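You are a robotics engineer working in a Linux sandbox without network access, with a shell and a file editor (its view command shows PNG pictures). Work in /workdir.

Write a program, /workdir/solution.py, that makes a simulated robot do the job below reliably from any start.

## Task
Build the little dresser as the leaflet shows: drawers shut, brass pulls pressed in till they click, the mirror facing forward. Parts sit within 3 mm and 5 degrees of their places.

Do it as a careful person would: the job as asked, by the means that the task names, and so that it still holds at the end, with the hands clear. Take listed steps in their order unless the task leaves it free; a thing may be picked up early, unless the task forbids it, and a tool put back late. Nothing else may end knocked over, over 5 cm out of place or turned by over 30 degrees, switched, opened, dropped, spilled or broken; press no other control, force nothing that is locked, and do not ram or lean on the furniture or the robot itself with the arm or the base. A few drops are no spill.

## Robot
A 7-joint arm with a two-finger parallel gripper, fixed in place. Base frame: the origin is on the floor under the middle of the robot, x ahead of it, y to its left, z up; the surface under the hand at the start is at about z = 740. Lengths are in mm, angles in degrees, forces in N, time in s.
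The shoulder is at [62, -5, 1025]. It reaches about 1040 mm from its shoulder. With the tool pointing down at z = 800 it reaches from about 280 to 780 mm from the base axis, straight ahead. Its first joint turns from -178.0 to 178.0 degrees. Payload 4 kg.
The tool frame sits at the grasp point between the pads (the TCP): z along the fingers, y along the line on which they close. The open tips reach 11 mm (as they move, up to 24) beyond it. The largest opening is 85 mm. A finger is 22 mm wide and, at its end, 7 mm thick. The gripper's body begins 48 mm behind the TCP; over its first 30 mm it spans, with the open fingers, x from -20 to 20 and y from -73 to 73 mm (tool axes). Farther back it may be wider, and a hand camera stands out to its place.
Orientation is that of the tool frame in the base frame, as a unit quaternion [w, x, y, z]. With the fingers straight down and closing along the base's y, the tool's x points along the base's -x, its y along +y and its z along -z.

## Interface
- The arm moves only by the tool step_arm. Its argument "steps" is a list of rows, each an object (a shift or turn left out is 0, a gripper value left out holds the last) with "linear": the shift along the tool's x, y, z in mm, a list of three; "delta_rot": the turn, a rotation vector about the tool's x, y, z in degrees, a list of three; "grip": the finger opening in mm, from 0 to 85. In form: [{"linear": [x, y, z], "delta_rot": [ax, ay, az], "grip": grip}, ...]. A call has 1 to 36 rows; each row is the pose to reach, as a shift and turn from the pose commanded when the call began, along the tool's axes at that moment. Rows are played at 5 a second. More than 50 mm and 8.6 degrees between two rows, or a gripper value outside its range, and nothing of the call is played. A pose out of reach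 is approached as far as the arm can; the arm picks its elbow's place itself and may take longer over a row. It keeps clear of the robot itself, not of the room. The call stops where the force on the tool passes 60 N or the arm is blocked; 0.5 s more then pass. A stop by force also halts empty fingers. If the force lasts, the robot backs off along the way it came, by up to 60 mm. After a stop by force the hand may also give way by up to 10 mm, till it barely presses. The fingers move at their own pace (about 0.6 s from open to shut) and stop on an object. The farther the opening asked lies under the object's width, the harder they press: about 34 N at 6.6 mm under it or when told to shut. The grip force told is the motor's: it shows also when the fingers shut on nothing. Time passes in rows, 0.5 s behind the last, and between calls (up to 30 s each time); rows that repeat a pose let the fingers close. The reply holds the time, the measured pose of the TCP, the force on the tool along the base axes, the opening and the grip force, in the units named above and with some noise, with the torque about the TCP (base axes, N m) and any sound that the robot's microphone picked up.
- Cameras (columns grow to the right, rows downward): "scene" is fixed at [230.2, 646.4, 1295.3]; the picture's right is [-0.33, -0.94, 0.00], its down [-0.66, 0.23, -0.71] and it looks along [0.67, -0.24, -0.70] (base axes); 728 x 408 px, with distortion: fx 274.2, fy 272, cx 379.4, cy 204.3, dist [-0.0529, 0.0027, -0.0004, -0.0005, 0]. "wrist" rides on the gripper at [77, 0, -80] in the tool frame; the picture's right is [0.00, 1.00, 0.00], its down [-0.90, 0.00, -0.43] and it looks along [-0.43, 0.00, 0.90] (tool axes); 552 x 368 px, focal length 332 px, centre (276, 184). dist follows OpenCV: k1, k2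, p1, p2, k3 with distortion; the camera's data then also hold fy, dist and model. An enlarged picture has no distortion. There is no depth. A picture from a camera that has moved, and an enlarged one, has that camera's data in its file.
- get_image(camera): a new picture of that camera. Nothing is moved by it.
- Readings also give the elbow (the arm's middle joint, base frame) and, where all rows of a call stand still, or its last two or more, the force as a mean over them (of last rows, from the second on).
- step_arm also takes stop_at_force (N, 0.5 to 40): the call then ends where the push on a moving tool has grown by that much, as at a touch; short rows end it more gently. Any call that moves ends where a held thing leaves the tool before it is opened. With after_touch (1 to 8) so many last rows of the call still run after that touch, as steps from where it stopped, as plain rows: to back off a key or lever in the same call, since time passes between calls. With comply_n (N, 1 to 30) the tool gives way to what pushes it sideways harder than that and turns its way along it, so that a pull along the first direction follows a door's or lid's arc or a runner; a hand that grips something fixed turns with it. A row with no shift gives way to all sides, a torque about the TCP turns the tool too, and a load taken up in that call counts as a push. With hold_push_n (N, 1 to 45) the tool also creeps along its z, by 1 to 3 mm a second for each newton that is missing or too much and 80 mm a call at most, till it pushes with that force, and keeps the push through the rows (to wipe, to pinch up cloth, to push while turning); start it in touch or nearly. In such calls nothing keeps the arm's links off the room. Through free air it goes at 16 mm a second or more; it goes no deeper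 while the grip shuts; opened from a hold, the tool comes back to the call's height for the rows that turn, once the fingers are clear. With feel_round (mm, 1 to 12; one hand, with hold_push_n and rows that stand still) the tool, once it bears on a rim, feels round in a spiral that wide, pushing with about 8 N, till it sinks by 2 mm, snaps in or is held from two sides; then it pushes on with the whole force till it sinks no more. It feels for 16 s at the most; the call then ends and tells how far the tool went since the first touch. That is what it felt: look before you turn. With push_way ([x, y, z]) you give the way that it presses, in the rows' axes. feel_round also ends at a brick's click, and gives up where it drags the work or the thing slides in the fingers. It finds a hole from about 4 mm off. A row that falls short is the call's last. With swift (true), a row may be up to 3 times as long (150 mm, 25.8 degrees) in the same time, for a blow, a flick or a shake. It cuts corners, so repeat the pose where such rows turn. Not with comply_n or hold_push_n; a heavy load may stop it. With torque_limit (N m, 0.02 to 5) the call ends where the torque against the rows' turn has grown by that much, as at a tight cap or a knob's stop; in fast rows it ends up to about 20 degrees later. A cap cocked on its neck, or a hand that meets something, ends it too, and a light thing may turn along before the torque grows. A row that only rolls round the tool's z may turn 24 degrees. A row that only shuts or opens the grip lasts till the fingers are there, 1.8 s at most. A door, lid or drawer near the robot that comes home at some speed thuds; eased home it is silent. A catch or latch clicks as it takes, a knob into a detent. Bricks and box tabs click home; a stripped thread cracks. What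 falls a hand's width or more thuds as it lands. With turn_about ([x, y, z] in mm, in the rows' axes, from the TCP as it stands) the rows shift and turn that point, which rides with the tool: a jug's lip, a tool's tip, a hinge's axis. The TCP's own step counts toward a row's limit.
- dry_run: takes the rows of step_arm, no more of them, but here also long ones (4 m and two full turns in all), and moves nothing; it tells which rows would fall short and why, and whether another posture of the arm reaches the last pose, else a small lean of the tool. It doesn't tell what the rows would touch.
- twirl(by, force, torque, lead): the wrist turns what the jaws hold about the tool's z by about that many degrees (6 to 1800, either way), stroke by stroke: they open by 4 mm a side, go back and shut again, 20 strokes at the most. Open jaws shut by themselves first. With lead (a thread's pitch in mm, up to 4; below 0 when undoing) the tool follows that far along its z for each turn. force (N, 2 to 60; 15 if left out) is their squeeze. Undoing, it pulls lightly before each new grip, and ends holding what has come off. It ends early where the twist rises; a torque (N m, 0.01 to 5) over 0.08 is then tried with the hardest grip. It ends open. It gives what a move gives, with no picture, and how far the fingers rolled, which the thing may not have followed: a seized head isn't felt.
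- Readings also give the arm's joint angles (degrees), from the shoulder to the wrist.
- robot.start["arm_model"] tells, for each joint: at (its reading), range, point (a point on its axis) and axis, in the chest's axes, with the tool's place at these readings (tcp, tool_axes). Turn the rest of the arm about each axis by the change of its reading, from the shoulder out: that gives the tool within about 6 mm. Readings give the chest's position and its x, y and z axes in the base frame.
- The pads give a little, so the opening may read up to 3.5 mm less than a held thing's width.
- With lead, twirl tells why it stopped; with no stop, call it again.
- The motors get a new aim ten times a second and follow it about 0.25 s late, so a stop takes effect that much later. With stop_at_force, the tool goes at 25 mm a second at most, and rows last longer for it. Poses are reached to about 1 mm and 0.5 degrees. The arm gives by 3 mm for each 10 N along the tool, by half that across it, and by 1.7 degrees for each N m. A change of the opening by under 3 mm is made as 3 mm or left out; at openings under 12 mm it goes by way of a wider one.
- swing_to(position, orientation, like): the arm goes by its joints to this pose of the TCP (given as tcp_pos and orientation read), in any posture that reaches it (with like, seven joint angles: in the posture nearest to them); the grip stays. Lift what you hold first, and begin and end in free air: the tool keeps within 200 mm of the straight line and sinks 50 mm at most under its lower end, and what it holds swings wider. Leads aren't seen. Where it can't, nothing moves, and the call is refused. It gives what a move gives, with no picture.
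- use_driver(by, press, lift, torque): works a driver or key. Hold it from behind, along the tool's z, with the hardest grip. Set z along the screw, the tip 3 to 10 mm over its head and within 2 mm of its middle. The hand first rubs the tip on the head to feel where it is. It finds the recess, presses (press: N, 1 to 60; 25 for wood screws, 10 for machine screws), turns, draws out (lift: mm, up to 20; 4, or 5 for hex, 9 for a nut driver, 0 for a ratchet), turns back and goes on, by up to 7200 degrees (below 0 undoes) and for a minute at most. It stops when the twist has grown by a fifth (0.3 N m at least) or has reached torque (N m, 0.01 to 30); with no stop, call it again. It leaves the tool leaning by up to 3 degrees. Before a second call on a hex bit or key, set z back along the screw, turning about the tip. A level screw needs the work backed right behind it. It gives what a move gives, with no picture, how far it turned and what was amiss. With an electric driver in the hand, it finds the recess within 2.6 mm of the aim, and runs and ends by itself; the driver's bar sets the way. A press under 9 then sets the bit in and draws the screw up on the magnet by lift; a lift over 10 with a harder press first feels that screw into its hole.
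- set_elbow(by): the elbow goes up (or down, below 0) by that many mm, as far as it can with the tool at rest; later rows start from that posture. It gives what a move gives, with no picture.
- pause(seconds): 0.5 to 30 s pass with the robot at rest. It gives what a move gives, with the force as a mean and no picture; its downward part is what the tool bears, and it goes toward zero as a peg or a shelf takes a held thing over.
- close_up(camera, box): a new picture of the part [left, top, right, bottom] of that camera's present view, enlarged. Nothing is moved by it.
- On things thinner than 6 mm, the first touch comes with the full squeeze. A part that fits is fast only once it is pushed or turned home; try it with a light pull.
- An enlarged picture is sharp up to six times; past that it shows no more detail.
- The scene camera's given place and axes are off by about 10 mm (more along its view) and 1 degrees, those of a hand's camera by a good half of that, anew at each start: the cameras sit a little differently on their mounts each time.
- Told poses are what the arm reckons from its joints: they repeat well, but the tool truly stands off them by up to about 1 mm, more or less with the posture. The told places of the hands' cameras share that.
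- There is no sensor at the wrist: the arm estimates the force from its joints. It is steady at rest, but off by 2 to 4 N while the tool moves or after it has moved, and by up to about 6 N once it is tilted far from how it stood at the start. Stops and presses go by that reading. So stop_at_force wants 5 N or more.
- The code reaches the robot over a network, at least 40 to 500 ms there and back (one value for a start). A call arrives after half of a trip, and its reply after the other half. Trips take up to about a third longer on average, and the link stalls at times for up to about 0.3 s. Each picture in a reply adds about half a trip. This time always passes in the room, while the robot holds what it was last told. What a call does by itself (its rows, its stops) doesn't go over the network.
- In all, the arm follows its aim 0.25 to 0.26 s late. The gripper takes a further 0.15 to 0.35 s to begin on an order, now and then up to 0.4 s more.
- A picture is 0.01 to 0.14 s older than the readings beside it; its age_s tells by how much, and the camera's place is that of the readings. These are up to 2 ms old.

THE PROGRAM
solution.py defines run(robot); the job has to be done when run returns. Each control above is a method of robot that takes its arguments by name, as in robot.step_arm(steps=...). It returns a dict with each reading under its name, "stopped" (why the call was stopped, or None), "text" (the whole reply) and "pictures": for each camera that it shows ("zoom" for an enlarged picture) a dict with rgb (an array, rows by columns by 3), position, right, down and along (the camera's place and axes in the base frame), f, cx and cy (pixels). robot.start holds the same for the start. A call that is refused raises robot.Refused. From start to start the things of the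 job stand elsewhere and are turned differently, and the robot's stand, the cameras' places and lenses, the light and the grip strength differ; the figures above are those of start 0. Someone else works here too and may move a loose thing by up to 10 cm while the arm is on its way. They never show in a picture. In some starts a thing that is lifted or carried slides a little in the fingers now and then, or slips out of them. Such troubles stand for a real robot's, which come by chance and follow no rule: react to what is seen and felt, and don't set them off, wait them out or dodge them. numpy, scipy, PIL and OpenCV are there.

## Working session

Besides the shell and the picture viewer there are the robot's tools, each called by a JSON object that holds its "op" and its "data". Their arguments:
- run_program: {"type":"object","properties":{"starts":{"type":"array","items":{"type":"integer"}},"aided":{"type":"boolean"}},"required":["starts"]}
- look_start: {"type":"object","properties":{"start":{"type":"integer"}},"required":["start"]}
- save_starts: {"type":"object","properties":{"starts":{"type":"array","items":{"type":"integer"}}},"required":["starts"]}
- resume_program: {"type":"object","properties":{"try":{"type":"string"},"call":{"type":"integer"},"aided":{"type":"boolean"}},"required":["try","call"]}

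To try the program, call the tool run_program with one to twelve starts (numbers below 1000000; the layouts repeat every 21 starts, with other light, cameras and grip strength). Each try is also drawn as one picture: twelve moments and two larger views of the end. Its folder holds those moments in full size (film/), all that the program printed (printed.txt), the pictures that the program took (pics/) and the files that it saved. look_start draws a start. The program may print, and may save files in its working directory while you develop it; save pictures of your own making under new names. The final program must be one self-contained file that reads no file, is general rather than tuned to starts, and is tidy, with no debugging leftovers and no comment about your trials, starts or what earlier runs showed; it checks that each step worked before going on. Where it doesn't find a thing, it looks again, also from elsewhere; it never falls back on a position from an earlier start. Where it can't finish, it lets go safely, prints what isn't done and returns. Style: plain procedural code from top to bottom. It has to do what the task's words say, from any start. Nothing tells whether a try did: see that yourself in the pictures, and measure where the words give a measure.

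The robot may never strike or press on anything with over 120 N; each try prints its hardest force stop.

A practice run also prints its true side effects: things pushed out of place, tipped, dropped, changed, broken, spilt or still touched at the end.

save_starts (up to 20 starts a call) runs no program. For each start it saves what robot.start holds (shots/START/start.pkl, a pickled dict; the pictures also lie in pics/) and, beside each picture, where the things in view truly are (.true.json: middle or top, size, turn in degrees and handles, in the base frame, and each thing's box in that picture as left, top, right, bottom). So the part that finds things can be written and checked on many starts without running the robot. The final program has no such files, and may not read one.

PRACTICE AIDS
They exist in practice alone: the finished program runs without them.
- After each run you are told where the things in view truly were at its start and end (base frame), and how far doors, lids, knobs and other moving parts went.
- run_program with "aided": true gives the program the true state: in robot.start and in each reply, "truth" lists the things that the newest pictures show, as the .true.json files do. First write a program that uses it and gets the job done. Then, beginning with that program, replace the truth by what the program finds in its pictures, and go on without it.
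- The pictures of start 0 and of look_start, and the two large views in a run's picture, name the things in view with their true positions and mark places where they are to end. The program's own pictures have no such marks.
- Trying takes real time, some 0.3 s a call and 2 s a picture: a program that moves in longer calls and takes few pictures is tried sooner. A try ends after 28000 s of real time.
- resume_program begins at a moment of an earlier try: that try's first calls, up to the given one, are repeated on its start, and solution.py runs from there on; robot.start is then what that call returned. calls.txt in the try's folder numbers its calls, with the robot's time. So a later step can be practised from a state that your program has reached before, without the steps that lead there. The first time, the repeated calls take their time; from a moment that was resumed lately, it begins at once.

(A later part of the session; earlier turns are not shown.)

```bash
cd /workdir; kill 7209; cat src/d_sight.py
```

```text
# ---------------------------------------------------------------- seeing

# Each colour as a line of points (log red/green, log green/blue), with the table's grey at zero.
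HUES = {GREY: [(-0.01, 0), (0.03, 0.04)], GREEN: [(-0.11, 0.06), (-0.45, 0.25)],
        RED: [(0.36, 0.1), (0.58, 0.3), (0.68, 0.6), (0.85, 1.4)],
        PALE: [(0.17, 0.26), (0.27, 0.42), (0.36, 0.4), (0.42, 0.6)],
        PURPLE: [(0.4, -0.15), (1.2, -0.3)], BRASS: [(0.17, 0.6), (0.3, 1.0), (0.45, 1.7)]}


def colour_table():
    """How likely each colour is, over a grid of hues in steps of 0.02 from -1."""
    grid = np.stack(np.meshgrid(*2 * [np.arange(150) * 0.02 - 1], indexing="ij"), 2)
    distance = []
    for line in HUES.values():
        points = np.concatenate([np.linspace(a, b, 20) for a, b in zip(line, line[1:])])
        distance.append(np.linalg.norm((grid[:, :, None] - points) * (1, 0.7), axis=3).min(2))
    likely = np.exp((np.min(distance, 0) - distance) / 0.025)
    likely /= likely.sum(0)
    return np.stack([*likely, np.full((150, 150), 0.5)], 2).astype(np.float32)


def colour_at(boxes, points):
    """The colour of the box that each point lies in, or -1."""
    inside = ((points[:, None] > boxes[:, 0:6:2]) & (points[:, None] < boxes[:, 1:6:2])).all(2)
    return np.where(inside.any(1), boxes[inside.argmax(1), 6], -1)


def box_edges(boxes):
    """Points on the outer edges and colour borders: places, ways, ways out, and edge numbers."""
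    found = [np.zeros((0, 9))]
    for box, axis, i, j in product(boxes, range(3), (0, 1), (0, 1)):
        u, v = (axis + 1) % 3, (axis + 2) % 3
        low, high = box[2 * axis] + 1, box[2 * axis + 1] - 1
        count = int((high - low) / 1.5)
        points = np.zeros((max(count, 0), 3))
        points[:, axis] = low + (np.arange(count) + 0.5) / max(count, 1) * (high - low)
        points[:, u], points[:, v] = box[2 * u + i], box[2 * v + j]
        corners = np.array([0.3 * (a * np.eye(3)[u] + b * np.eye(3)[v])
                            for a, b in product((-1, 1), repeat=2)])
        around = np.array([colour_at(boxes, points + corner) for corner in corners])
        filled = (around >= 0).sum(0)
        keep = (filled == 1) | ((filled < 4) & (around > box[6]).any(0))
        found.append(np.c_[points, np.tile(np.eye(3)[axis], (len(points), 1)),
                           (around < 0).T @ corners][keep])
    points, ways, outward = np.split(np.concatenate(found), 3, axis=1)
    numbers = np.unique(np.c_[points * (1 - ways), outward].round(1), axis=0, return_inverse=True)[1]
    return points, ways, outward, numbers.ravel()


def box_skin(boxes):
    """Points spread over the outer faces: places, normals as long as their areas, and colours."""
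    found = []
    for box, axis, end in product(boxes, range(3), (0, 1)):
        low, size = box[0:6:2], box[1:6:2] - box[0:6:2]
        area = size.prod() / size[axis]
        count = int(4 * np.sqrt(area)) + 1
        shares = np.insert((np.arange(1, count + 1)[:, None] * (0.7549, 0.5698)) % 1, axis, end, 1)
        points, normal = low + shares * size, (2 * end - 1) * np.eye(3)[axis]
        rows = np.c_[points, np.tile([*normal * area / count, box[6]], (count, 1))]
        found.append(rows[colour_at(boxes, points + 0.1 * normal) < 0])
    rows = np.concatenate(found)
    return rows[:, :3], rows[:, 3:6], rows[:, 6].astype(int)


COLOUR_TABLE = colour_table()
SKINS = {kind: box_skin(boxes) for kind, boxes in BOXES.items()}
# A pull is round: it has no edges to go by.
EDGES = {kind: box_edges(boxes[:0] if kind == "pull" else boxes) for kind, boxes in BOXES.items()}


def hues(rgb):
    logs = np.log(cv2.GaussianBlur(rgb.astype(np.float32), (0, 0), 0.7) + 6)
    return logs[..., :2] - logs[..., 1:]


def white_of(rgb):
    """The hue of the grey things in a picture."""
    all_hues = hues(rgb)[rgb.min(2) > 50]
    white = np.array([0, 0.05])
    for width in (0.12, 0.08, 0.05):
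        white = np.median(all_hues[np.abs(all_hues - white).max(1) < width], 0)
    return white


def project(view, points):
    """The pixels of points that are given in the camera's frame."""
    return view.centre + view.focus * points[..., :2] / np.maximum(points[..., 2:], 1)


def view_of(shot):
    """A picture with its camera, its colours and its gradients; the fingers are blanked out."""
    told = pose(shot["position"])
    told[:3, :3] = Rotation.from_matrix(np.c_[shot["right"], shot["down"], shot["along"]]).as_matrix()
    view = SimpleNamespace(told=told, tool=told @ inverse(MOUNT), focus=shot["f"], rgb=shot["rgb"],
                           centre=np.array([shot["cx"], shot["cy"]]) - 0.5)
    covered = np.zeros(view.rgb.shape[:2], np.uint8)
    for box in hand_boxes(state.reply["gripper_width"]):
        if box[4] > -60:
            corners = apply(inverse(MOUNT @ state.camera_error), list(product(*box[:6].reshape(3, 2))))
            cv2.fillConvexPoly(covered, cv2.convexHull(project(view, corners).astype(np.int32)), 1)
    view.free = cv2.dilate(covered, np.ones((7, 7), np.uint8)) == 0
    view.free[[0, 1, -2, -1]] = view.free[:, [0, 1, -2, -1]] = False
    cells = np.clip((hues(view.rgb) - state.white + 1.01) / 0.02, 0, 149).astype(int)
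    view.colours = COLOUR_TABLE[cells[..., 0], cells[..., 1]]
    view.colours[~view.free] = 0.4
    smooth = cv2.GaussianBlur(view.rgb.astype(np.float32), (0, 0), 0.6)
    level = cv2.GaussianBlur(smooth.mean(2), (0, 0), 6)[..., None] + 25
    view.slopes = [cv2.Scharr(smooth, -1, *order) / 32 / level * view.free[..., None]
                   for order in ((1, 0), (0, 1))]
    return view


def look(box=None):
    """A view from the hand camera, or an enlarged part of it."""
    if box is None:
        view = view_of(state.robot.get_image(camera="wrist")["pictures"]["wrist"])
    else:
        view = view_of(state.robot.close_up(camera="wrist", box=box)["pictures"]["zoom"])
    state.aim = view.tool
    if state.held:
        state.poses[state.held] = view.tool @ state.grasp
    return view


def camera_of(view):
    return view.told @ state.camera_error


def pixels_of(view, points):
    return project(view, apply(inverse(camera_of(view)), points))


def rays_of(view, pixels):
    """The points that these pixels show at a depth of 1."""
    flat = (np.reshape(pixels, (-1, 2)) - view.centre) / view.focus
    return apply(camera_of(view), np.c_[flat, np.ones(len(flat))])


def pixel_index(view, pixels):
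    """Row and column of the nearest pixels; those outside fall on the blanked border."""
    spots = np.clip(np.rint(pixels), 0, np.array(view.free.shape[::-1]) - 1).astype(int)
    return spots[..., 1], spots[..., 0]


def cast(eye, points, things):
    """Where rays from the eye through the points first hit (1 is at the point), and what colour."""
    rays = points - eye
    first = np.where(rays[:, 2] < 0, (state.table - 2 - eye[2]) / np.minimum(rays[:, 2], -1e-6), 1e6)
    colour = np.full(len(rays), GREY)
    for name, frame in things.items():
        boxes = boxes_of(name)
        start, ways = apply(inverse(frame), eye), rays @ frame[:3, :3] + 1e-9
        low, high = ((boxes[:, i:6:2] - start) / ways[:, None] for i in (0, 1))
        enter, leave = np.minimum(low, high).max(2), np.maximum(low, high).min(2)
        enter[(enter >= leave) | (enter < 0)] = np.inf
        nearer = enter.min(1) < first
        first[nearer], colour[nearer] = enter.min(1)[nearer], boxes[enter.argmin(1), 6][nearer]
    return first, colour


def things_near(point, distance=260):
    return {name: frame for name, frame in state.poses.items()
            if np.linalg.norm(frame[:2, 3] - point[:2]) < distance or name == state.held}


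def edge_lines(name, things, view, reach):
    """Short search lines across those edges of one of the things that should show in a view.

    Along each line, `evidence` tells how well an edge between the expected colours shows.
    """
    points, ways, outward, numbers = EDGES[kind_of(name)]
    camera, frame = camera_of(view), things[name]
    seen = apply(inverse(camera) @ frame, points)
    pixels = project(view, seen)
    along = project(view, apply(inverse(camera) @ frame, points + ways)) - pixels
    length = np.linalg.norm(along, axis=1) + 1e-9
    spaced = np.diff(np.floor(np.cumsum(np.minimum(length * 1.5 / 5, 1))), prepend=0) > 0
    keep = np.nonzero(spaced & view.free[pixel_index(view, pixels)] & (seen[:, 2] > 30))[0]
    keep = keep[cast(camera[:3, 3], apply(frame, (points + outward)[keep]), things)[0] > 0.999]
    if len(keep) < 4:
        return None
    seen, pixels, along = seen[keep], pixels[keep], along[keep] / length[keep, None]
    edge = numbers[keep] + 1000 * list(things).index(name)
    normal = along[:, ::-1] * (-1, 1)

    probes = pixels + np.array([-3.5, -1.2, 1.2, 3.5])[:, None, None] * normal
    beyond_a, a, b, beyond_b = cast(camera[:3, 3], rays_of(view, probes), things)[1].reshape(4, -1)
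    stride = 0.5 if reach <= 8 else 1.0
    steps = np.arange(-int(reach), int(reach) + 0.1, stride)
    spots = (pixels[:, None] + steps[:, None] * normal[:, None]).astype(np.float32)
    gx, gy = (sum(cv2.remap(slope, (spots + by * along[:, None]).astype(np.float32), None,
                            cv2.INTER_LINEAR) for by in (-1.5, 0, 1.5)) / 3 for slope in view.slopes)
    across = np.linalg.norm(gx * normal[:, None, :1] + gy * normal[:, None, 1:], axis=2)
    strength = across ** 3 / ((gx ** 2 + gy ** 2).sum(2) + 1e-6)
    before, after = (pixel_index(view, spots + by * normal[:, None]) for by in (-2, 2))
    a0, a1, b0, b1 = (view.colours[(*at, colour[:, None])] for colour in (a, b) for at in (before, after))
    border = np.maximum(a0 * (1 - a1) * (a != GREY)[:, None], b1 * (1 - b0) * (b != GREY)[:, None])
    agreement = np.where((a == b)[:, None], 0.5 * np.maximum(a0, a1), border)
    evidence = strength / (strength + 0.05) * (0.15 + 0.85 * agreement)
    keep = (a != b) | ((a == beyond_a) & (b == beyond_b))
    return SimpleNamespace(view=view, steps=steps, **{key: value[keep] for key, value in dict(
        seen=seen, pixels=pixels, normal=normal, edge=edge,
        strength=strength, evidence=evidence, border=a != b).items()})


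def sensitivity(lines, pivot):
    """How many pixels each edge point moves along its line per mm and per degree at the pivot."""
    x, y, z = lines.seen.T
    nx, ny = lines.normal.T
    to_pivot = inverse(pivot) @ camera_of(lines.view)
    way = (np.c_[nx, ny, -(nx * x + ny * y) / z] * (lines.view.focus / z)[:, None]) @ to_pivot[:3, :3].T
    return np.c_[way, np.radians(np.cross(apply(to_pivot, lines.seen), way))]


def nearest_edges(lines, width):
    """For each line the offset of the likeliest edge, and how much it counts."""
    left, middle, right = lines.strength[:, :-2], lines.strength[:, 1:-1], lines.strength[:, 2:]
    worth = lines.evidence[:, 1:-1] * ((middle >= left) & (middle > right))
    best = np.arange(len(worth)), (worth / (1 + (lines.steps[1:-1] / width) ** 2)).argmax(1)
    fine = 0.5 * (left - right)[best] / np.minimum((left - 2 * middle + right)[best], -1e-9)
    return lines.steps[1:-1][best[1]] + np.clip(fine, -1, 1) * np.diff(lines.steps)[0], worth[best]


def with_riders(name, frame):
    """A thing's pose, with those of the parts that are in it or on it."""
    return {name: frame, **{part: frame @ place for part, place in state.riders.get(name, {}).items()}}


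def note(name, frame):
    """Notes where a thing is; what rides on it goes along."""
    state.poses.update(with_riders(name, frame))
    for stand, riders in state.riders.items():
        if name in riders:
            riders[name] = inverse(state.poses[stand]) @ frame


def fit(name, frame, views, spread, pivot=None):
    """Fits a thing's edges to the views, from a guess that may be off by `spread` at the pivot.

    Gives the pose, the share of the expected edges that were found there, and the matches.
    """
    pivot = frame if pivot is None else pivot
    spread = np.array(spread, float)
    error = np.zeros(6)

    def lines_now(scale):
        group = with_riders(name, moved(pivot, error) @ inverse(pivot) @ frame)
        things = {**things_near(frame[:3, 3]), **group}
        doubt = 2.5 * scale * (spread[:3].max() + 1.5 * spread[3:].max())
        found = [edge_lines(part, things, view, np.clip(doubt * view.focus / np.linalg.norm(
            middle_of(part, place) - view.told[:3, 3]), 5, 60))
            for part, place in group.items() for view in views]
        return [(lines, sensitivity(lines, moved(pivot, error))) for lines in found
                if lines and len(lines.seen)]

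    for scale in (1, 0.6, 0.3, 0.12):
        trials = state.random.normal(size=(1200, 6)) * spread * scale
        trials[:300] *= 0.3
        score = -0.5 * (((error + trials) / spread) ** 2).sum(1)
        for lines, slope in lines_now(scale):
            moves = slope @ trials.T
            width = np.maximum(0.3 * moves.std(1), 0.8)[:, None, None]
            fade = 1 + ((lines.steps[:, None] - lines.steps) / width) ** 2
            cells = np.rint((moves - lines.steps[0]) / np.diff(lines.steps)[0]).astype(int)
            score += 2 * np.take_along_axis((lines.evidence[:, None] / fade).max(2),
                                            np.clip(cells, 0, len(lines.steps) - 1), 1).sum(0)
        error += trials[np.argsort(-score)[:4]].mean(0)

    for width in (2.5, 1.5, 1.2):
        matches = [(lines, slope, *nearest_edges(lines, width)) for lines, slope in lines_now(0)]
        if not matches:
            return frame, 0, []
        slope, gap, worth = (np.concatenate(column) for column in list(zip(*matches))[1:])
        scale = np.concatenate([m[0].view.focus / m[0].seen[:, 2] for m in matches])
        noise = np.hypot(0.5, 0.25 * scale)
        # Each edge may be off as a whole, by its rounding or its lighting.
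        edge = np.unique(np.concatenate([m[0].edge for m in matches]), return_inverse=True)[1]
        terms = np.c_[slope, np.eye(edge.max() + 1)[edge] * np.hypot(0.2, 0.2 * scale)[:, None]]
        firmness = np.r_[spread ** -2, np.ones(edge.max() + 1)]
        step = np.zeros(6)
        for _ in range(5):
            weight = 4 * worth / (1 + ((gap - slope @ step) / (width * noise)) ** 2) ** 2
            step = np.linalg.solve(terms.T * weight @ terms + np.diag(firmness), terms.T @ (weight * gap)
                                   - firmness * np.pad(error, (0, edge.max() + 1)))[:6]
        error += step
    border = np.concatenate([m[0].border for m in matches])
    hit = (np.abs(gap - slope @ step) < 2.2 * noise) & (worth > np.where(border, 0.15, 0.08))
    counts = np.where(border, 1, 0.3)
    return moved(pivot, error) @ inverse(pivot) @ frame, counts @ hit / (counts.sum() + 2), matches


def colour_match(name, frame, view, moves=np.zeros((1, 3)), rays=300):
    """How well a view shows the colours of a thing at this pose, for each of some small shifts."""
    things = with_riders(name, frame)
    targets = []
    for part, place in things.items():
        boxes = boxes_of(part)
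        picks = boxes[state.random.integers(len(boxes), size=rays // len(things))]
        targets.append(apply(place, state.random.uniform(picks[:, 0:6:2] - 8, picks[:, 1:6:2] + 8)))
    targets = np.concatenate(targets)
    colour = cast(camera_of(view)[:3, 3], targets, things)[1]
    middle = middle_of(name, frame)
    pixels = pixels_of(view, targets) + (pixels_of(view, middle + moves) - pixels_of(view, middle))[:, None]
    weight = (colour != GLASS) / np.maximum(np.bincount(colour)[colour], rays / 12)
    return view.colours[(*pixel_index(view, pixels), colour)] @ weight / max(weight.sum(), 2)


def best_view(point, views):
    """The view that shows the surroundings of a point most freely."""
    ring = point + 70 * np.array(list(product((-1, -0.4, 0.4, 1), (-1, -0.4, 0.4, 1), (0,))))
    return max(views, key=lambda view: view.free[pixel_index(view, pixels_of(view, ring))].mean()
               - np.linalg.norm(view.told[:3, 3] - point) / 3000)


def search(name, views, around, radius):
    """A few poses on the table, best first, at which the views show the colours of a thing."""
    rest = RESTING.get(kind_of(name), np.eye(4))
    middle = middle_of(name, rest)
    group = with_riders(name, rest)
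    own = np.setdiff1d(np.concatenate([boxes_of(part)[:, 6] for part in group]), (GREY, GLASS))
    others = obstacles(without=[*group, "table", "leaflet"])
    square = np.array(list(product(np.linspace(-1, 1, 9), np.linspace(-1, 1, 9), (0,))))
    found = []
    for x, y in product(np.arange(-radius, radius + 1, 50), repeat=2):
        spot = np.array([around[0] + x, around[1] + y, state.table + middle[2]])
        if (not 180 < np.linalg.norm((spot - state.shoulder)[:2]) < 950
                or clearance(shift(*spot), np.array([[-1, 1, -1, 1, -99, 1]]), others) < 0):
            continue
        view = best_view(spot, views)
        at = pixel_index(view, pixels_of(view, spot + max(35, middle[2]) * square))
        if (view.colours[at][:, own.astype(int)].sum(1) * view.free[at]).mean() > 0.08:
            for yaw in range(0, 360, 10):
                frame = shift(*spot) @ turn(z=yaw) @ shift(*-middle) @ rest
                scores = colour_match(name, frame, view, 24 * square)
                found.append((scores.max(), shift(*24 * square[scores.argmax()]) @ frame))
    distinct = []
    for score, frame in sorted(found, key=lambda entry: -entry[0]):
        if score < 0.55 or len(distinct) == 4:
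            break
        if (all(d > 40 or a > 35 for d, a in (apart(frame, other) for other in distinct))
                and clearance(frame, boxes_of(name), others) > -12):
            distinct.append(frame)
    return distinct


def face_right_way(name, view):
    """Turns the noted top or pull holder half round if its holes or pins show on the other side."""
    def fitness(frame):
        if name == "top":
            holes = pixels_of(view, apply(frame, list(product((-72, -68, 68, 72), (35, 39), (20,)))))
            return -view.rgb[pixel_index(view, holes)][view.free[pixel_index(view, holes)], 0].mean()
        heads = apply(frame, list(product((-46, -34, -6, 6, 34, 46), (-10, -7), (16,))))
        return view.colours[pixel_index(view, pixels_of(view, heads))][:, BRASS].mean()

    if name in ("top", "pull holder"):
        note(name, max(state.poses[name], state.poses[name] @ turn(z=180), key=fitness))


def find(name, views, around, radius):
    """Looks for a thing on the table and notes its pose; tells whether it was found."""
    best_merit, best = 0.9 if name == "leaflet" else 1.25, None
    for frame in search(name, views, around, radius):
        view = best_view(middle_of(name, frame), views)
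        for spread in ((6, 6, 2, 0.4, 0.4, 4), (2, 2, 2, 0.4, 0.4, 1.5)):
            frame, share, _ = fit(name, frame, [view], spread)
        merit = share + colour_match(name, frame, view, rays=2000)[0]
        if merit > best_merit:
            best_merit, best = merit, (frame, view)
    if best:
        note(name, best[0])
        face_right_way(name, best[1])
    return best is not None


def pad_middle(view):
    """How far beside the TCP the pads' middle shows, by the lines where rubber and metal meet."""
    opening = state.reply["gripper_width"]
    lines = []
    for side in (-1, 1):
        y, z = np.meshgrid(side * (opening / 2 + np.arange(-1, 4.5, 0.1)),
                           tips(opening) - np.arange(10, 30))
        pixels = pixels_of(view, apply(view.tool, np.stack([np.full(y.shape, 11), y, z], 2)))
        light = cv2.remap(view.rgb.mean(2), pixels.astype(np.float32), None, cv2.INTER_CUBIC).mean(0)
        lines.append(np.average(y[0], weights=np.maximum(np.gradient(light), 1e-3) ** 3))
    return np.mean(lines)


def solve_camera(sightings, plinth):
    """The camera's error on its mount and the plinth's pose that suit the fits of all views."""
    def misses(x):
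        found = []
        for frame, (lines, _, gap, worth) in sightings:
            to_camera = inverse(moved(lines.view.told, x[:6])) @ moved(plinth, x[6:])
            seen = apply(to_camera @ inverse(frame) @ camera_of(lines.view), lines.seen)
            miss = ((project(lines.view, seen) - lines.pixels) * lines.normal).sum(1) - gap
            found.append(miss * np.sqrt(worth))
        return found

    spread = np.array([3, 3, 3, 0.3, 0.3, 0.3, 20, 20, 0.5, 0.03, 0.03, 5])
    x = least_squares(lambda x: np.concatenate([*misses(x), x / spread]), np.zeros(12),
                      loss="soft_l1", f_scale=0.7).x
    return moved(np.eye(4), x[:6]), moved(plinth, x[6:]), max(np.median(np.abs(m)) for m in misses(x))


def upright(frame):
    return shift(*frame[:3, 3]) @ turn(z=bearing(frame[:3, 0]))


def resting(name, frame):
    """The nearest pose in which the thing rests on the table."""
    return (shift(z=state.table - frame[2, 3]) @ upright(frame)
            @ RESTING.get(kind_of(name), np.eye(4)))
```

```bash
cd /workdir; cat src/dd_loose.py src/e_round.py
```

```text
# ---------------------------------------------------------------- seeing a part in any pose

QUARTER_TURNS = np.array([turn(*by) for by in Rotation.create_group("O").as_rotvec(degrees=True)])
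RIMS = np.array([(radius * np.cos(angle), y, radius * np.sin(angle))
                 for radius, y in ((6.5, -14), (7.55, -13.55), (8, -12.5), (8, -1.5), (7.55, -0.45), (6.5, 0),
                                   (2.7, 7), (1.8, 8))
                 for angle in np.arange(40) * np.pi / 20])


def spread_out(image, radii):
    """Lets the peaks of an image fade out over these radii."""
    return np.max([cv2.dilate(image, cv2.getStructuringElement(cv2.MORPH_ELLIPSE, (2 * r + 1,) * 2))
                   * np.float32(1 - i / len(radii)) for i, r in enumerate(radii)], 0)


def backdrop(name, view):
    """By pixel, how far off the known things apart from this one are, and their colours near it."""
    things = {other: frame for other, frame in state.poses.items() if other != name}
    height, width = view.free.shape
    grid = np.stack(np.meshgrid(np.arange(1.5, width, 4), np.arange(1.5, height, 4)), 2)
    depth, colour = (cv2.resize(np.float32(found).reshape(grid.shape[:2]), (width, height),
                                interpolation=cv2.INTER_NEAREST)
                     for found in cast(camera_of(view)[:3, 3], rays_of(view, grid), things))
    return depth, cv2.dilate(np.float32(colour[..., None] == np.arange(GLASS)), np.ones((7, 7)))


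def patches(name, view):
    """The patches in a part's colours that no other known thing accounts for.

    Each has its pixels, and the place and area that it has if it lies on the known things.
    """
    depth, expected = backdrop(name, view)
    colours = view.colours[..., :GLASS] * (1 - expected) * view.free[..., None]
    own = colours[..., np.setdiff1d(SKINS[kind_of(name)][2], GLASS)].sum(2)
    core = cv2.morphologyEx(np.uint8(own > 0.5), cv2.MORPH_OPEN, np.ones((3, 3)))
    # At its rim a patch blends with the ground and looks pale.
    count, labels = cv2.connectedComponents(cv2.dilate(core, np.ones((5, 5))) & (own + colours[..., PALE] > 0.5))
    eye = camera_of(view)[:3, 3]
    found = []
    for label in range(1, count):
        at = np.nonzero(labels == label)
        pixels, distance = np.column_stack(at[::-1]), np.median(depth[at]) - 8
        found.append(SimpleNamespace(pixels=pixels, area=len(pixels) * (distance / view.focus) ** 2,
                                     place=eye + distance * (rays_of(view, pixels.mean(0))[0] - eye)))
    return [patch for patch in found if 0.1 < patch.area / bulk_of(name) < 2.5]


def clues(name, view):
    """What a view shows that the known things, apart from this one, do not account for.

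    `colours` tells by pixel and colour how much a surface there would explain, `edges` does so
    by pixel and direction, coarsely and finely, and `depth` tells how far off the known things are.
    """
    things = {other: frame for other, frame in state.poses.items() if other != name}
    depth, expected = backdrop(name, view)
    colours = view.colours - (view.colours[..., :GLASS] * expected).max(2, keepdims=True)
    colours[..., GLASS] = 0
    colours[~view.free] = 0

    explained = np.zeros(view.free.shape, np.uint8)
    for lines in filter(None, (edge_lines(other, things, view, 5) for other in things)):
        explained[pixel_index(view, lines.pixels)] = 1
    explained = cv2.dilate(explained, np.ones((6, 6), np.uint8))[..., None]
    gx, gy = view.slopes
    across = np.stack([np.linalg.norm(gy * np.cos(angle) - gx * np.sin(angle), axis=2)
                       for angle in np.float32(np.arange(8) * np.pi / 8)], 2)
    strength = across ** 5 / ((gx ** 2 + gy ** 2).sum(2, keepdims=True) ** 2 + 1e-9)
    evidence = strength / (strength + 0.06)
    colours -= 1.5 * explained * evidence.max(2, keepdims=True)
    evidence *= 1 - np.float32(0.7) * explained
    edges = [(spread_out(evidence, radii) - 0.2) * view.free[..., None]
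             for radii in ((1, 3, 5, 8), (0, 1, 2))]
    return SimpleNamespace(view=view, colours=colours, edges=edges,
                           depth=cv2.dilate(depth, np.ones((5, 5))))


def likeness(name, frames, all_clues, fine=True, most=600):
    """How well a part at each of these poses would account for the clues; goes by `most` points."""
    (points, normals, colours), (corners, ways, outward, _) = (
        [column[::len(column) // most + 1] for column in table[kind_of(name)]]
        for table in (SKINS, EDGES))
    skin_step, edge_step = (len(table[kind_of(name)][0]) // most + 1 for table in (SKINS, EDGES))
    scores = []
    for batch in np.array_split(frames, len(frames) * most // 100000 + 1):
        score = 0
        for clue in all_clues:
            local = np.float32(inverse(camera_of(clue.view)) @ batch)
            axes, origin = local[:, :3, :3].transpose(0, 2, 1), local[:, None, :3, 3]
            eye = -origin @ local[:, :3, :3]

            seen = np.float32(points) @ axes + origin
            at = pixel_index(clue.view, project(clue.view, seen))
            area = np.maximum(eye[:, 0] @ normals.T - (points * normals).sum(1), 0)
            area *= (seen[..., 2] < clue.depth[at] + 8) / np.maximum(seen[..., 2], 20) ** 3
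            score += 0.1 * skin_step * clue.view.focus ** 2 * (area * clue.colours[(*at, colours)]).sum(1)

            seen = np.float32(corners) @ axes + origin
            pixels = project(clue.view, seen)
            at = pixel_index(clue.view, pixels)
            dx, dy = np.moveaxis(project(clue.view, seen + np.float32(ways) @ axes) - pixels, 2, 0)
            shown = ((eye - corners) * outward > 0).any(2) & (seen[..., 2] < clue.depth[at] + 8)
            direction = np.rint(np.arctan2(dy, dx) * 8 / np.pi).astype(int) % 8
            score += 1.5 * edge_step * (np.hypot(dx, dy) * shown * clue.edges[fine][(*at, direction)]).sum(1)
        scores.append(score)
    return np.concatenate(scores)


def jitter(frames, pivot, spread, count):
    """For each pose, itself and others that are shifted and turned at random at a point of the part."""
    steps = state.random.normal(size=(len(frames) * count, 6)) * spread
    steps *= state.random.uniform(0.2, 1.3, (len(steps), 1))
    steps[::count] = 0
    moves = np.tile(np.eye(4), (len(steps), 1, 1))
    moves[:, :3, :3] = Rotation.from_rotvec(steps[:, 3:], degrees=True).as_matrix()
    moves[:, :3, 3] = steps[:, :3]
    return np.repeat(frames, count, 0) @ pivot @ moves @ inverse(pivot)


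def climb(name, frames, all_clues, pivot, spread, rounds, **detail):
    """Improves each of the poses by random steps that get smaller; gives them best first."""
    frames = np.reshape(frames, (-1, 4, 4))
    for scale in np.geomspace(1, 0.2, rounds):
        trials = jitter(frames, pivot, scale * np.array(spread), 30)
        scores = likeness(name, trials, all_clues, **detail).reshape(-1, 30)
        frames = trials[scores.argmax(1) + 30 * np.arange(len(frames))]
    return frames[np.argsort(-scores.max(1))]


def proof(name, frame, view):
    """How well the edges of a part show at this pose; a short edge counts nearly like a long one."""
    lines = edge_lines(name, {**things_near(frame[:3, 3]), name: frame}, view, 5)
    if not lines or not len(lines.seen):
        return 0
    gap, worth = nearest_edges(lines, 1.5)
    noise = np.hypot(0.65, 0.33 * view.focus / lines.seen[:, 2])
    found = np.minimum(worth / np.where(lines.border, 0.35, 0.15), 1) * np.exp(-0.5 * (gap / noise) ** 2)
    _, edge, counts = np.unique(lines.edge, return_inverse=True, return_counts=True)
    return np.sum(np.where(lines.border, found - 0.55, found / 2 - 0.2) / np.sqrt(counts[edge]))


def fit_pull(name, starts, views, spread):
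    """Fits the outline of a pull to the brass patch nearest to it in each view, from some guesses.

    Gives the pose, and by how many mm the outlines still differ.
    """
    ways = about("z", np.arange(32) * np.pi / 16)[:, :2, 0]
    middle = middle_of(name, starts[0])
    screens = {other: frame for other, frame in things_near(middle).items() if other != name}
    outlines = []
    for view in views:
        scale = view.focus / np.linalg.norm(middle - view.told[:3, 3])
        gap, pixels = min(((np.linalg.norm(patch.pixels - pixels_of(view, middle), axis=1).min() / scale,
                            patch.pixels) for patch in patches(name, view)),
                          key=lambda entry: entry[0], default=(np.inf, None))
        if gap < 15:
            outlines.append((view, scale, (pixels @ ways.T).max(0) + 0.4))
    if not outlines:
        return starts[0], np.inf

    def pose_for(x, start):
        pivot = upright(start @ shift(*middle_of(name)))
        return moved(pivot, x * spread) @ inverse(pivot) @ start

    def misses(x, start, shown):
        rims = apply(pose_for(x, start), RIMS)
        return np.concatenate([((pixels_of(view, rims[seen]) @ ways.T).max(0) - reach) / scale
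                               for (view, scale, reach), seen in zip(outlines, shown)] + [0.15 * x])

    def fitted(start, hiding):
        rims = apply(shift(z=0.7) @ start, RIMS)
        hits = [cast(camera_of(view)[:3, 3], rims, screens)[0] for view, _, _ in outlines]
        result = least_squares(misses, np.zeros(6), loss="soft_l1", f_scale=0.2, ftol=1e-4,
                               args=(start, [hit >= (min(hit.max(), 1) if hiding else 0) for hit in hits]))
        return pose_for(result.x, start), np.abs(result.fun[:-6]).mean()

    best = sorted((fitted(start, False) for start in starts), key=lambda entry: entry[1])
    return min((fitted(frame, True) for frame, _ in best[:4]), key=lambda entry: entry[1])


def settled(name, frame):
    """A pull's pose, made exact if it about lies flat or stands on its face on a known surface."""
    head = apply(frame, (0, -7, 0))
    things = {other: place for other, place in things_near(head).items() if other != name}
    ground = max(head[2] - cast(head, head[None] - (0, 0, 1), things)[0][0], state.table)
    for tilt, height in ((0, 8), (90, 7)):
        exact = pose((*head[:2], ground + height), (0, 0, bearing(frame[:3, 1]) - 90)) @ turn(x=tilt)
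        if abs(exact[:3, 1] @ frame[:3, 1]) > 0.96 and abs(head[2] - ground - height) < 2.5:
            return exact @ shift(y=7)
    return frame


def locate_pull(name, views):
    """The pose in which the views best show a pull, however it lies, and how convincing that is."""
    found = [(view, patches(name, view)) for view in views]
    if not any(some for _, some in found):
        return None, 0
    spots = np.concatenate([patch.place + np.outer(np.linspace(0, 0.5, 80), view.told[:3, 3] - patch.place)
                            for view, some in found for patch in some])
    votes = -0.002 * spots[:, 2]
    for view, some in found:
        scale = view.focus / np.linalg.norm(spots - view.told[:3, 3], axis=1)
        votes += np.max([min(patch.area / 250, 1) / (1 + np.sum(
            (pixels_of(view, spots) - patch.pixels.mean(0)) ** 2, 1) / (5 * scale) ** 2)
            for patch in some] + [0 * votes], 0)
    starts = [pose(spots[votes.argmax()], (0, 0, yaw)) @ turn(x=tilt) @ shift(y=5)
              for tilt, step in ((0, 45), (45, 90), (90, 360)) for yaw in range(0, 360, step)]
    frame, miss = fit_pull(name, starts, views, (3, 3, 3, 25, 0, 25))
    return settled(name, frame), 1 - miss


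def guesses(name, clue, count):
    """Random poses in which a fallen part could lie where a view shows its colours."""
    size = np.ptp(corners_of(name), axis=0)
    own = np.maximum(clue.colours[..., np.unique(SKINS[kind_of(name)][2])].max(2), 0)
    weight = cv2.GaussianBlur(own, (0, 0), np.median(size) / 10 + 1).ravel().astype(float) ** 2 + 1e-4
    spots = state.random.choice(len(weight), count, p=weight / weight.sum())
    eye = camera_of(clue.view)[:3, 3]
    rays = rays_of(clue.view, np.column_stack(np.unravel_index(spots, own.shape)[::-1])) - eye
    ground = np.maximum(eye[2] + rays[:, 2] * clue.depth.ravel()[spots], state.table)

    chance = np.abs(QUARTER_TURNS[:, 2, :3]) @ (1 / size)
    faces = QUARTER_TURNS[state.random.choice(24, count, p=chance / chance.sum()), :3, :3]
    tilts = state.random.normal(size=(count, 3)) * state.random.choice((0, 10, 25), (count, 1))
    frames = np.tile(np.eye(4), (count, 1, 1))
    frames[:, :3, :3] = (about("z", state.random.uniform(0, 2 * np.pi, count))
                         @ Rotation.from_rotvec(tilts, degrees=True).as_matrix() @ faces)
    height = ground + np.abs(frames[:, 2, :3]) @ size / 2 + state.random.choice((0, 0, 20), count)
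    frames[:, :3, 3] = eye + rays * ((height - eye[2]) / np.minimum(rays[:, 2], -0.1))[:, None]
    return frames @ shift(*-middle_of(name))


def coverage(name, frame, clue):
    """The area that a part at this pose would fill in a view, and the share of it that shows so."""
    view = clue.view
    pixels = pixels_of(view, corners_of(name, frame))
    grid = np.stack(np.meshgrid(*np.linspace(pixels.min(0), pixels.max(0), 80).T), 2).reshape(-1, 2)
    at = pixel_index(view, grid)
    depth, colour = cast(camera_of(view)[:3, 3], rays_of(view, grid), {name: frame})
    shown = (colour != GREY) & (colour != GLASS) & (depth < clue.depth[at] + 8) & view.free[at]
    area = np.ptp(pixels, axis=0).prod() * np.sum((depth[shown] / view.focus) ** 2) / len(grid)
    return area, clue.colours[(*at, colour)][shown].sum() / max(shown.sum(), 1)


def locate(name, views, guess=None):
    """The pose in which the views best show a part, however it lies, and how convincing that is."""
    if kind_of(name) == "pull":
        return locate_pull(name, views)
    all_clues = [clues(name, view) for view in views]
    pivot = shift(*middle_of(name))
    extent = np.ptp(corners_of(name), axis=0)
    size = np.linalg.norm(extent)
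    others = obstacles(without=[name, "table"])

    def best_of(frames, count, **detail):
        return frames[np.argsort(-likeness(name, frames, all_clues, **detail))[:count]]

    def spread(share):
        return share * np.repeat((size, 90), 3)

    def fitted(frame):
        frame = fit(name, frame, views, (3, 3, 3, 1.5, 1.5, 1.5), frame @ pivot)[0]
        sunk = max(-clearance(frame, boxes_of(name), others)[0],
                   state.table - apply(frame, SKINS[kind_of(name)][0])[:, 2].min())
        merit = np.mean([proof(name, frame, clue.view) + 2 * np.prod(coverage(name, frame, clue)) / size
                         for clue in all_clues])
        return frame, merit - 0.5 * max(sunk - 2.5, 0)

    frames = np.concatenate([best_of(guesses(name, clue, 5000), 15, fine=False, most=100)
                             for clue in all_clues])
    if guess is not None:
        frames = np.concatenate([frames, guess[None]])
    frames = climb(name, frames, all_clues, pivot, spread(0.1), 12, fine=False, most=150)
    # A part looks much the same when it is turned over.
    overturns = pivot @ QUARTER_TURNS @ inverse(pivot)
    frames = best_of((frames[:6:2, None] @ overturns).reshape(-1, 4, 4), 30, fine=False)
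    frames = climb(name, frames, all_clues, pivot, spread(0.05), 10, fine=False, most=250)
    frames = climb(name, frames[:12], all_clues, pivot, spread(0.02), 10)
    found = [fitted(frame) for frame in frames[:6]]
    alike = np.abs(np.abs(QUARTER_TURNS[:, :3, :3]) @ extent - extent).max(1) < 0.1 * size
    found += [fitted(frame) for frame in max(found, key=lambda entry: entry[1])[0] @ overturns[alike]]
    frame = max(found, key=lambda entry: entry[1])[0]
    areas, shares = np.transpose([coverage(name, frame, clue) for clue in all_clues])
    return frame, areas @ shares / (areas.sum() + size)


# ---------------------------------------------------------------- looking round

LOOSE = ("plinth", "drawer 1", "drawer 2", "drawer 3", "top", "rack", "post holder", "pull holder",
         "leaflet")
SWEEPS = (np.linspace(-45, 85, 5), np.linspace(-70, 110, 7))


def viewpoint(point, heading, slant, distance):
    """The tool's pose from which the camera looks at a point, `slant` off the vertical."""
    tool = downward(heading, slant + 25.5)
    camera = tool @ MOUNT
    return shift(*(point - distance * camera[:3, 2] - camera[:3, 3])) @ tool


def views_from(tools, most=99):
    """Views from the first of these poses that the arm can get to."""
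    views = []
    for tool in tools:
        if (len(views) < most and posture(tool)[1] > 3
                and room_along(tool[None], obstacles())[0] > 20 and travel(tool)):
            views.append(look())
    return views


def views_of(name, frame, distance, most):
    """A few views from above of a thing at this pose, from ways that differ."""
    point = middle_of(name, frame)
    screens = {other: place for other, place in things_near(point).items()
               if other not in with_riders(name, frame)}
    outward = bearing(point - state.shoulder)
    views, ways = [], []
    for slant, heading in ((-5, 0), *product((-28, 25), (70, -70, 0, 110, -110, 35, -35, 150, -150))):
        tool = viewpoint(point, outward + heading, slant, distance)
        camera = tool @ MOUNT
        if (len(views) < most and all(way @ camera[:3, 2] < 0.93 for way in ways)
                and cast(camera[:3, 3], point[None], screens)[0] > 1 - 60 / distance
                and (found := views_from([tool]))):
            views += found
            ways.append(camera[:3, 2])
    return views


def keep_above(height):
    """Lifts the hand over a height above the table and keeps it there, since things stand unseen."""
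    state.unseen = 0
    if height and apply(state.aim, hand_corners(state.opening))[:, 2].min() < state.table + height + 20:
        plain = shift(*state.aim[:3, 3]) @ downward(bearing(state.aim[:3, 3] - state.shoulder))
        for tool, reach in product((state.aim, plain), (700, 550, 450)):
            if travel(waypoint(tool, state.table + height + 100, reach)):
                break
    state.unseen = height


def sweep(azimuths):
    """Views of the whole table, the near half first."""
    views = []
    for reach, slant, order in ((420, -5, 1), (720, 25, -1)):
        views += views_from([viewpoint(
            apply(turn(z=azimuth), (reach, 0, state.table)) + state.shoulder * (1, 1, 0),
            azimuth, slant, 530) for azimuth in azimuths[::order]])
    return views


def survey():
    """Sweeps the camera over the table until all things of the kit are found."""
    views = []
    for azimuths in SWEEPS:
        views += sweep(azimuths)
        missing = [name for name in LOOSE
                   if name not in state.poses and not find(name, views, state.shoulder, 900)]
        if not missing:
            break
    if set(missing) - {"leaflet"}:
        raise Trouble(f"not found: {', '.join(missing)}")
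    state.unseen = 0
    return views


def find_again(name):
    """Looks for a thing that is no longer where it stood on the table; tells whether it was found."""
    before = state.poses[name]
    middle = middle_of(name, before)
    keep_above(0 if name in STEPS else 180)
    views, found = [], False
    for distance, most, radius in ((480, 1, 150), (540, 3, 300)):
        if not found:
            views += views_of(name, before, distance, most)
            found = bool(views) and find(name, views, middle, radius)
    if found and name == "plinth" and apart(before, state.poses[name])[1] > 90:
        note(name, state.poses[name] @ turn(z=180))
    state.unseen = 0
    return found


def track_down(name, spot):
    """Looks for a part round a spot, from afar and then from near; gives its pose if it shows."""
    distance = 130 + np.linalg.norm(np.ptp(corners_of(name), axis=0))
    keep_above(150)
    views = views_of(name, shift(*spot[:2], state.table + 20) @ shift(*-middle_of(name)),
                     300 + distance / 2, 3)
    guess = None
    for _ in range(3):
        for stand in STOCK:
            if views and guess is None and np.linalg.norm((state.poses[stand][:3, 3] - spot)[:2]) < 200:
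                refine(stand, views, (5, 5, 0.5, 0.1, 0.1, 4))
        frame, share = locate(name, views, guess) if views else (None, 0)
        if frame is None or not -5 < middle_of(name, frame)[2] - state.table < 330:
            break
        if guess is not None and np.linalg.norm(middle_of(name, frame) - middle_of(name, guess)) < 40:
            return frame if share > 0.3 else None
        guess, state.poses[name], state.unseen = frame, frame, 0
        views = views_of(name, frame, distance, 4)
        del state.poses[name]
    return None


def likely_spots(name):
    """Where a missing part last was, and then where sweeps over the table show its colours."""
    last = state.lost[name]
    yield last
    for azimuths in SWEEPS:
        keep_above(150)
        found = [patch for view in sweep(azimuths) for patch in patches(name, view)
                 if np.linalg.norm((patch.place - state.shoulder)[:2]) < 950]
        if "leaflet" in state.poses:
            leaflet = solids(state.poses["leaflet"], boxes_of("leaflet"))
            found = [patch for patch in found if patch.place[2] < state.table + 25
                     or clearance(shift(*patch.place), np.zeros((1, 6)), leaflet)[0] > 12]
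        for _ in range(3):
            if found:
                spot = max(found, key=lambda patch: min(patch.area / bulk_of(name), 0.7)
                           - np.linalg.norm(patch.place - last) / 1000).place
                found = [patch for patch in found if np.linalg.norm(patch.place - spot) > 100]
                yield spot


def seek(name):
    """Finds a missing part and notes how it lies."""
    frame = next((frame for frame in (track_down(name, spot) for spot in likely_spots(name))
                  if frame is not None), None)
    state.unseen = 0
    if frame is None:
        raise Impasse(f"the {name} is not to be found")
    del state.lost[name]
    note(name, tidied(name, frame))
    if kind_of(name) == "pull" and state.poses[name][2, 2] > 0.9999:
        state.stances[name] = np.eye(4)


def calibrate():
    """Finds how the camera sits on the hand, from views of the plinth from all sides."""
    for _ in range(3):
        plinth = resting("plinth", state.poses["plinth"])
        outward = bearing(plinth[:3, 3] - state.shoulder)
        views = views_from([viewpoint(
            apply(shift(*plinth[:3, 3]) @ turn(z=outward), (x, y, 0)), outward + heading, slant, distance)
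            for heading, slant, distance, x, y in (
                (130, 0, 320, 0, 0), (90, -25, 350, 0, -50), (45, 0, 290, -50, 40),
                (0, 15, 310, 50, -60), (0, -25, 400, 0, 70), (-45, -25, 350, -60, -40),
                (-90, 5, 300, 60, 30), (-130, -15, 330, 0, 0), (-60, -20, 200, -30, -50),
                (0, -20, 190, 50, 40), (60, -20, 200, -40, 50))])
        sightings = []
        for view in views:
            frame = fit("plinth", plinth, [view], (9, 9, 5, 0.8, 0.8, 1.5))[0]
            frame, share, matches = fit("plinth", frame, [view], (2, 2, 2, 0.5, 0.5, 0.5))
            if share > 0.5:
                sightings.append((frame, matches[0]))
        if len(sightings) >= max(4, len(views) - 1):
            error, plinth, miss = solve_camera(sightings, plinth)
            if miss < 0.6:
                state.camera_error = error
                state.pad_middle = np.median([pad_middle(view) for view in views])
                return note("plinth", resting("plinth", plinth))
        if not find_again("plinth"):
            break
    raise Trouble("the views of the plinth do not agree")


def refine(name, views, spread=(2.5, 2.5, 0.7, 0.15, 0.15, 1)):
    """Measures a thing on the table anew; tells whether it is still about where it was."""
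    frame, share, _ = fit(name, resting(name, state.poses[name]), views, spread)
    if share > 0.5:
        note(name, frame)
    return share > 0.5
```

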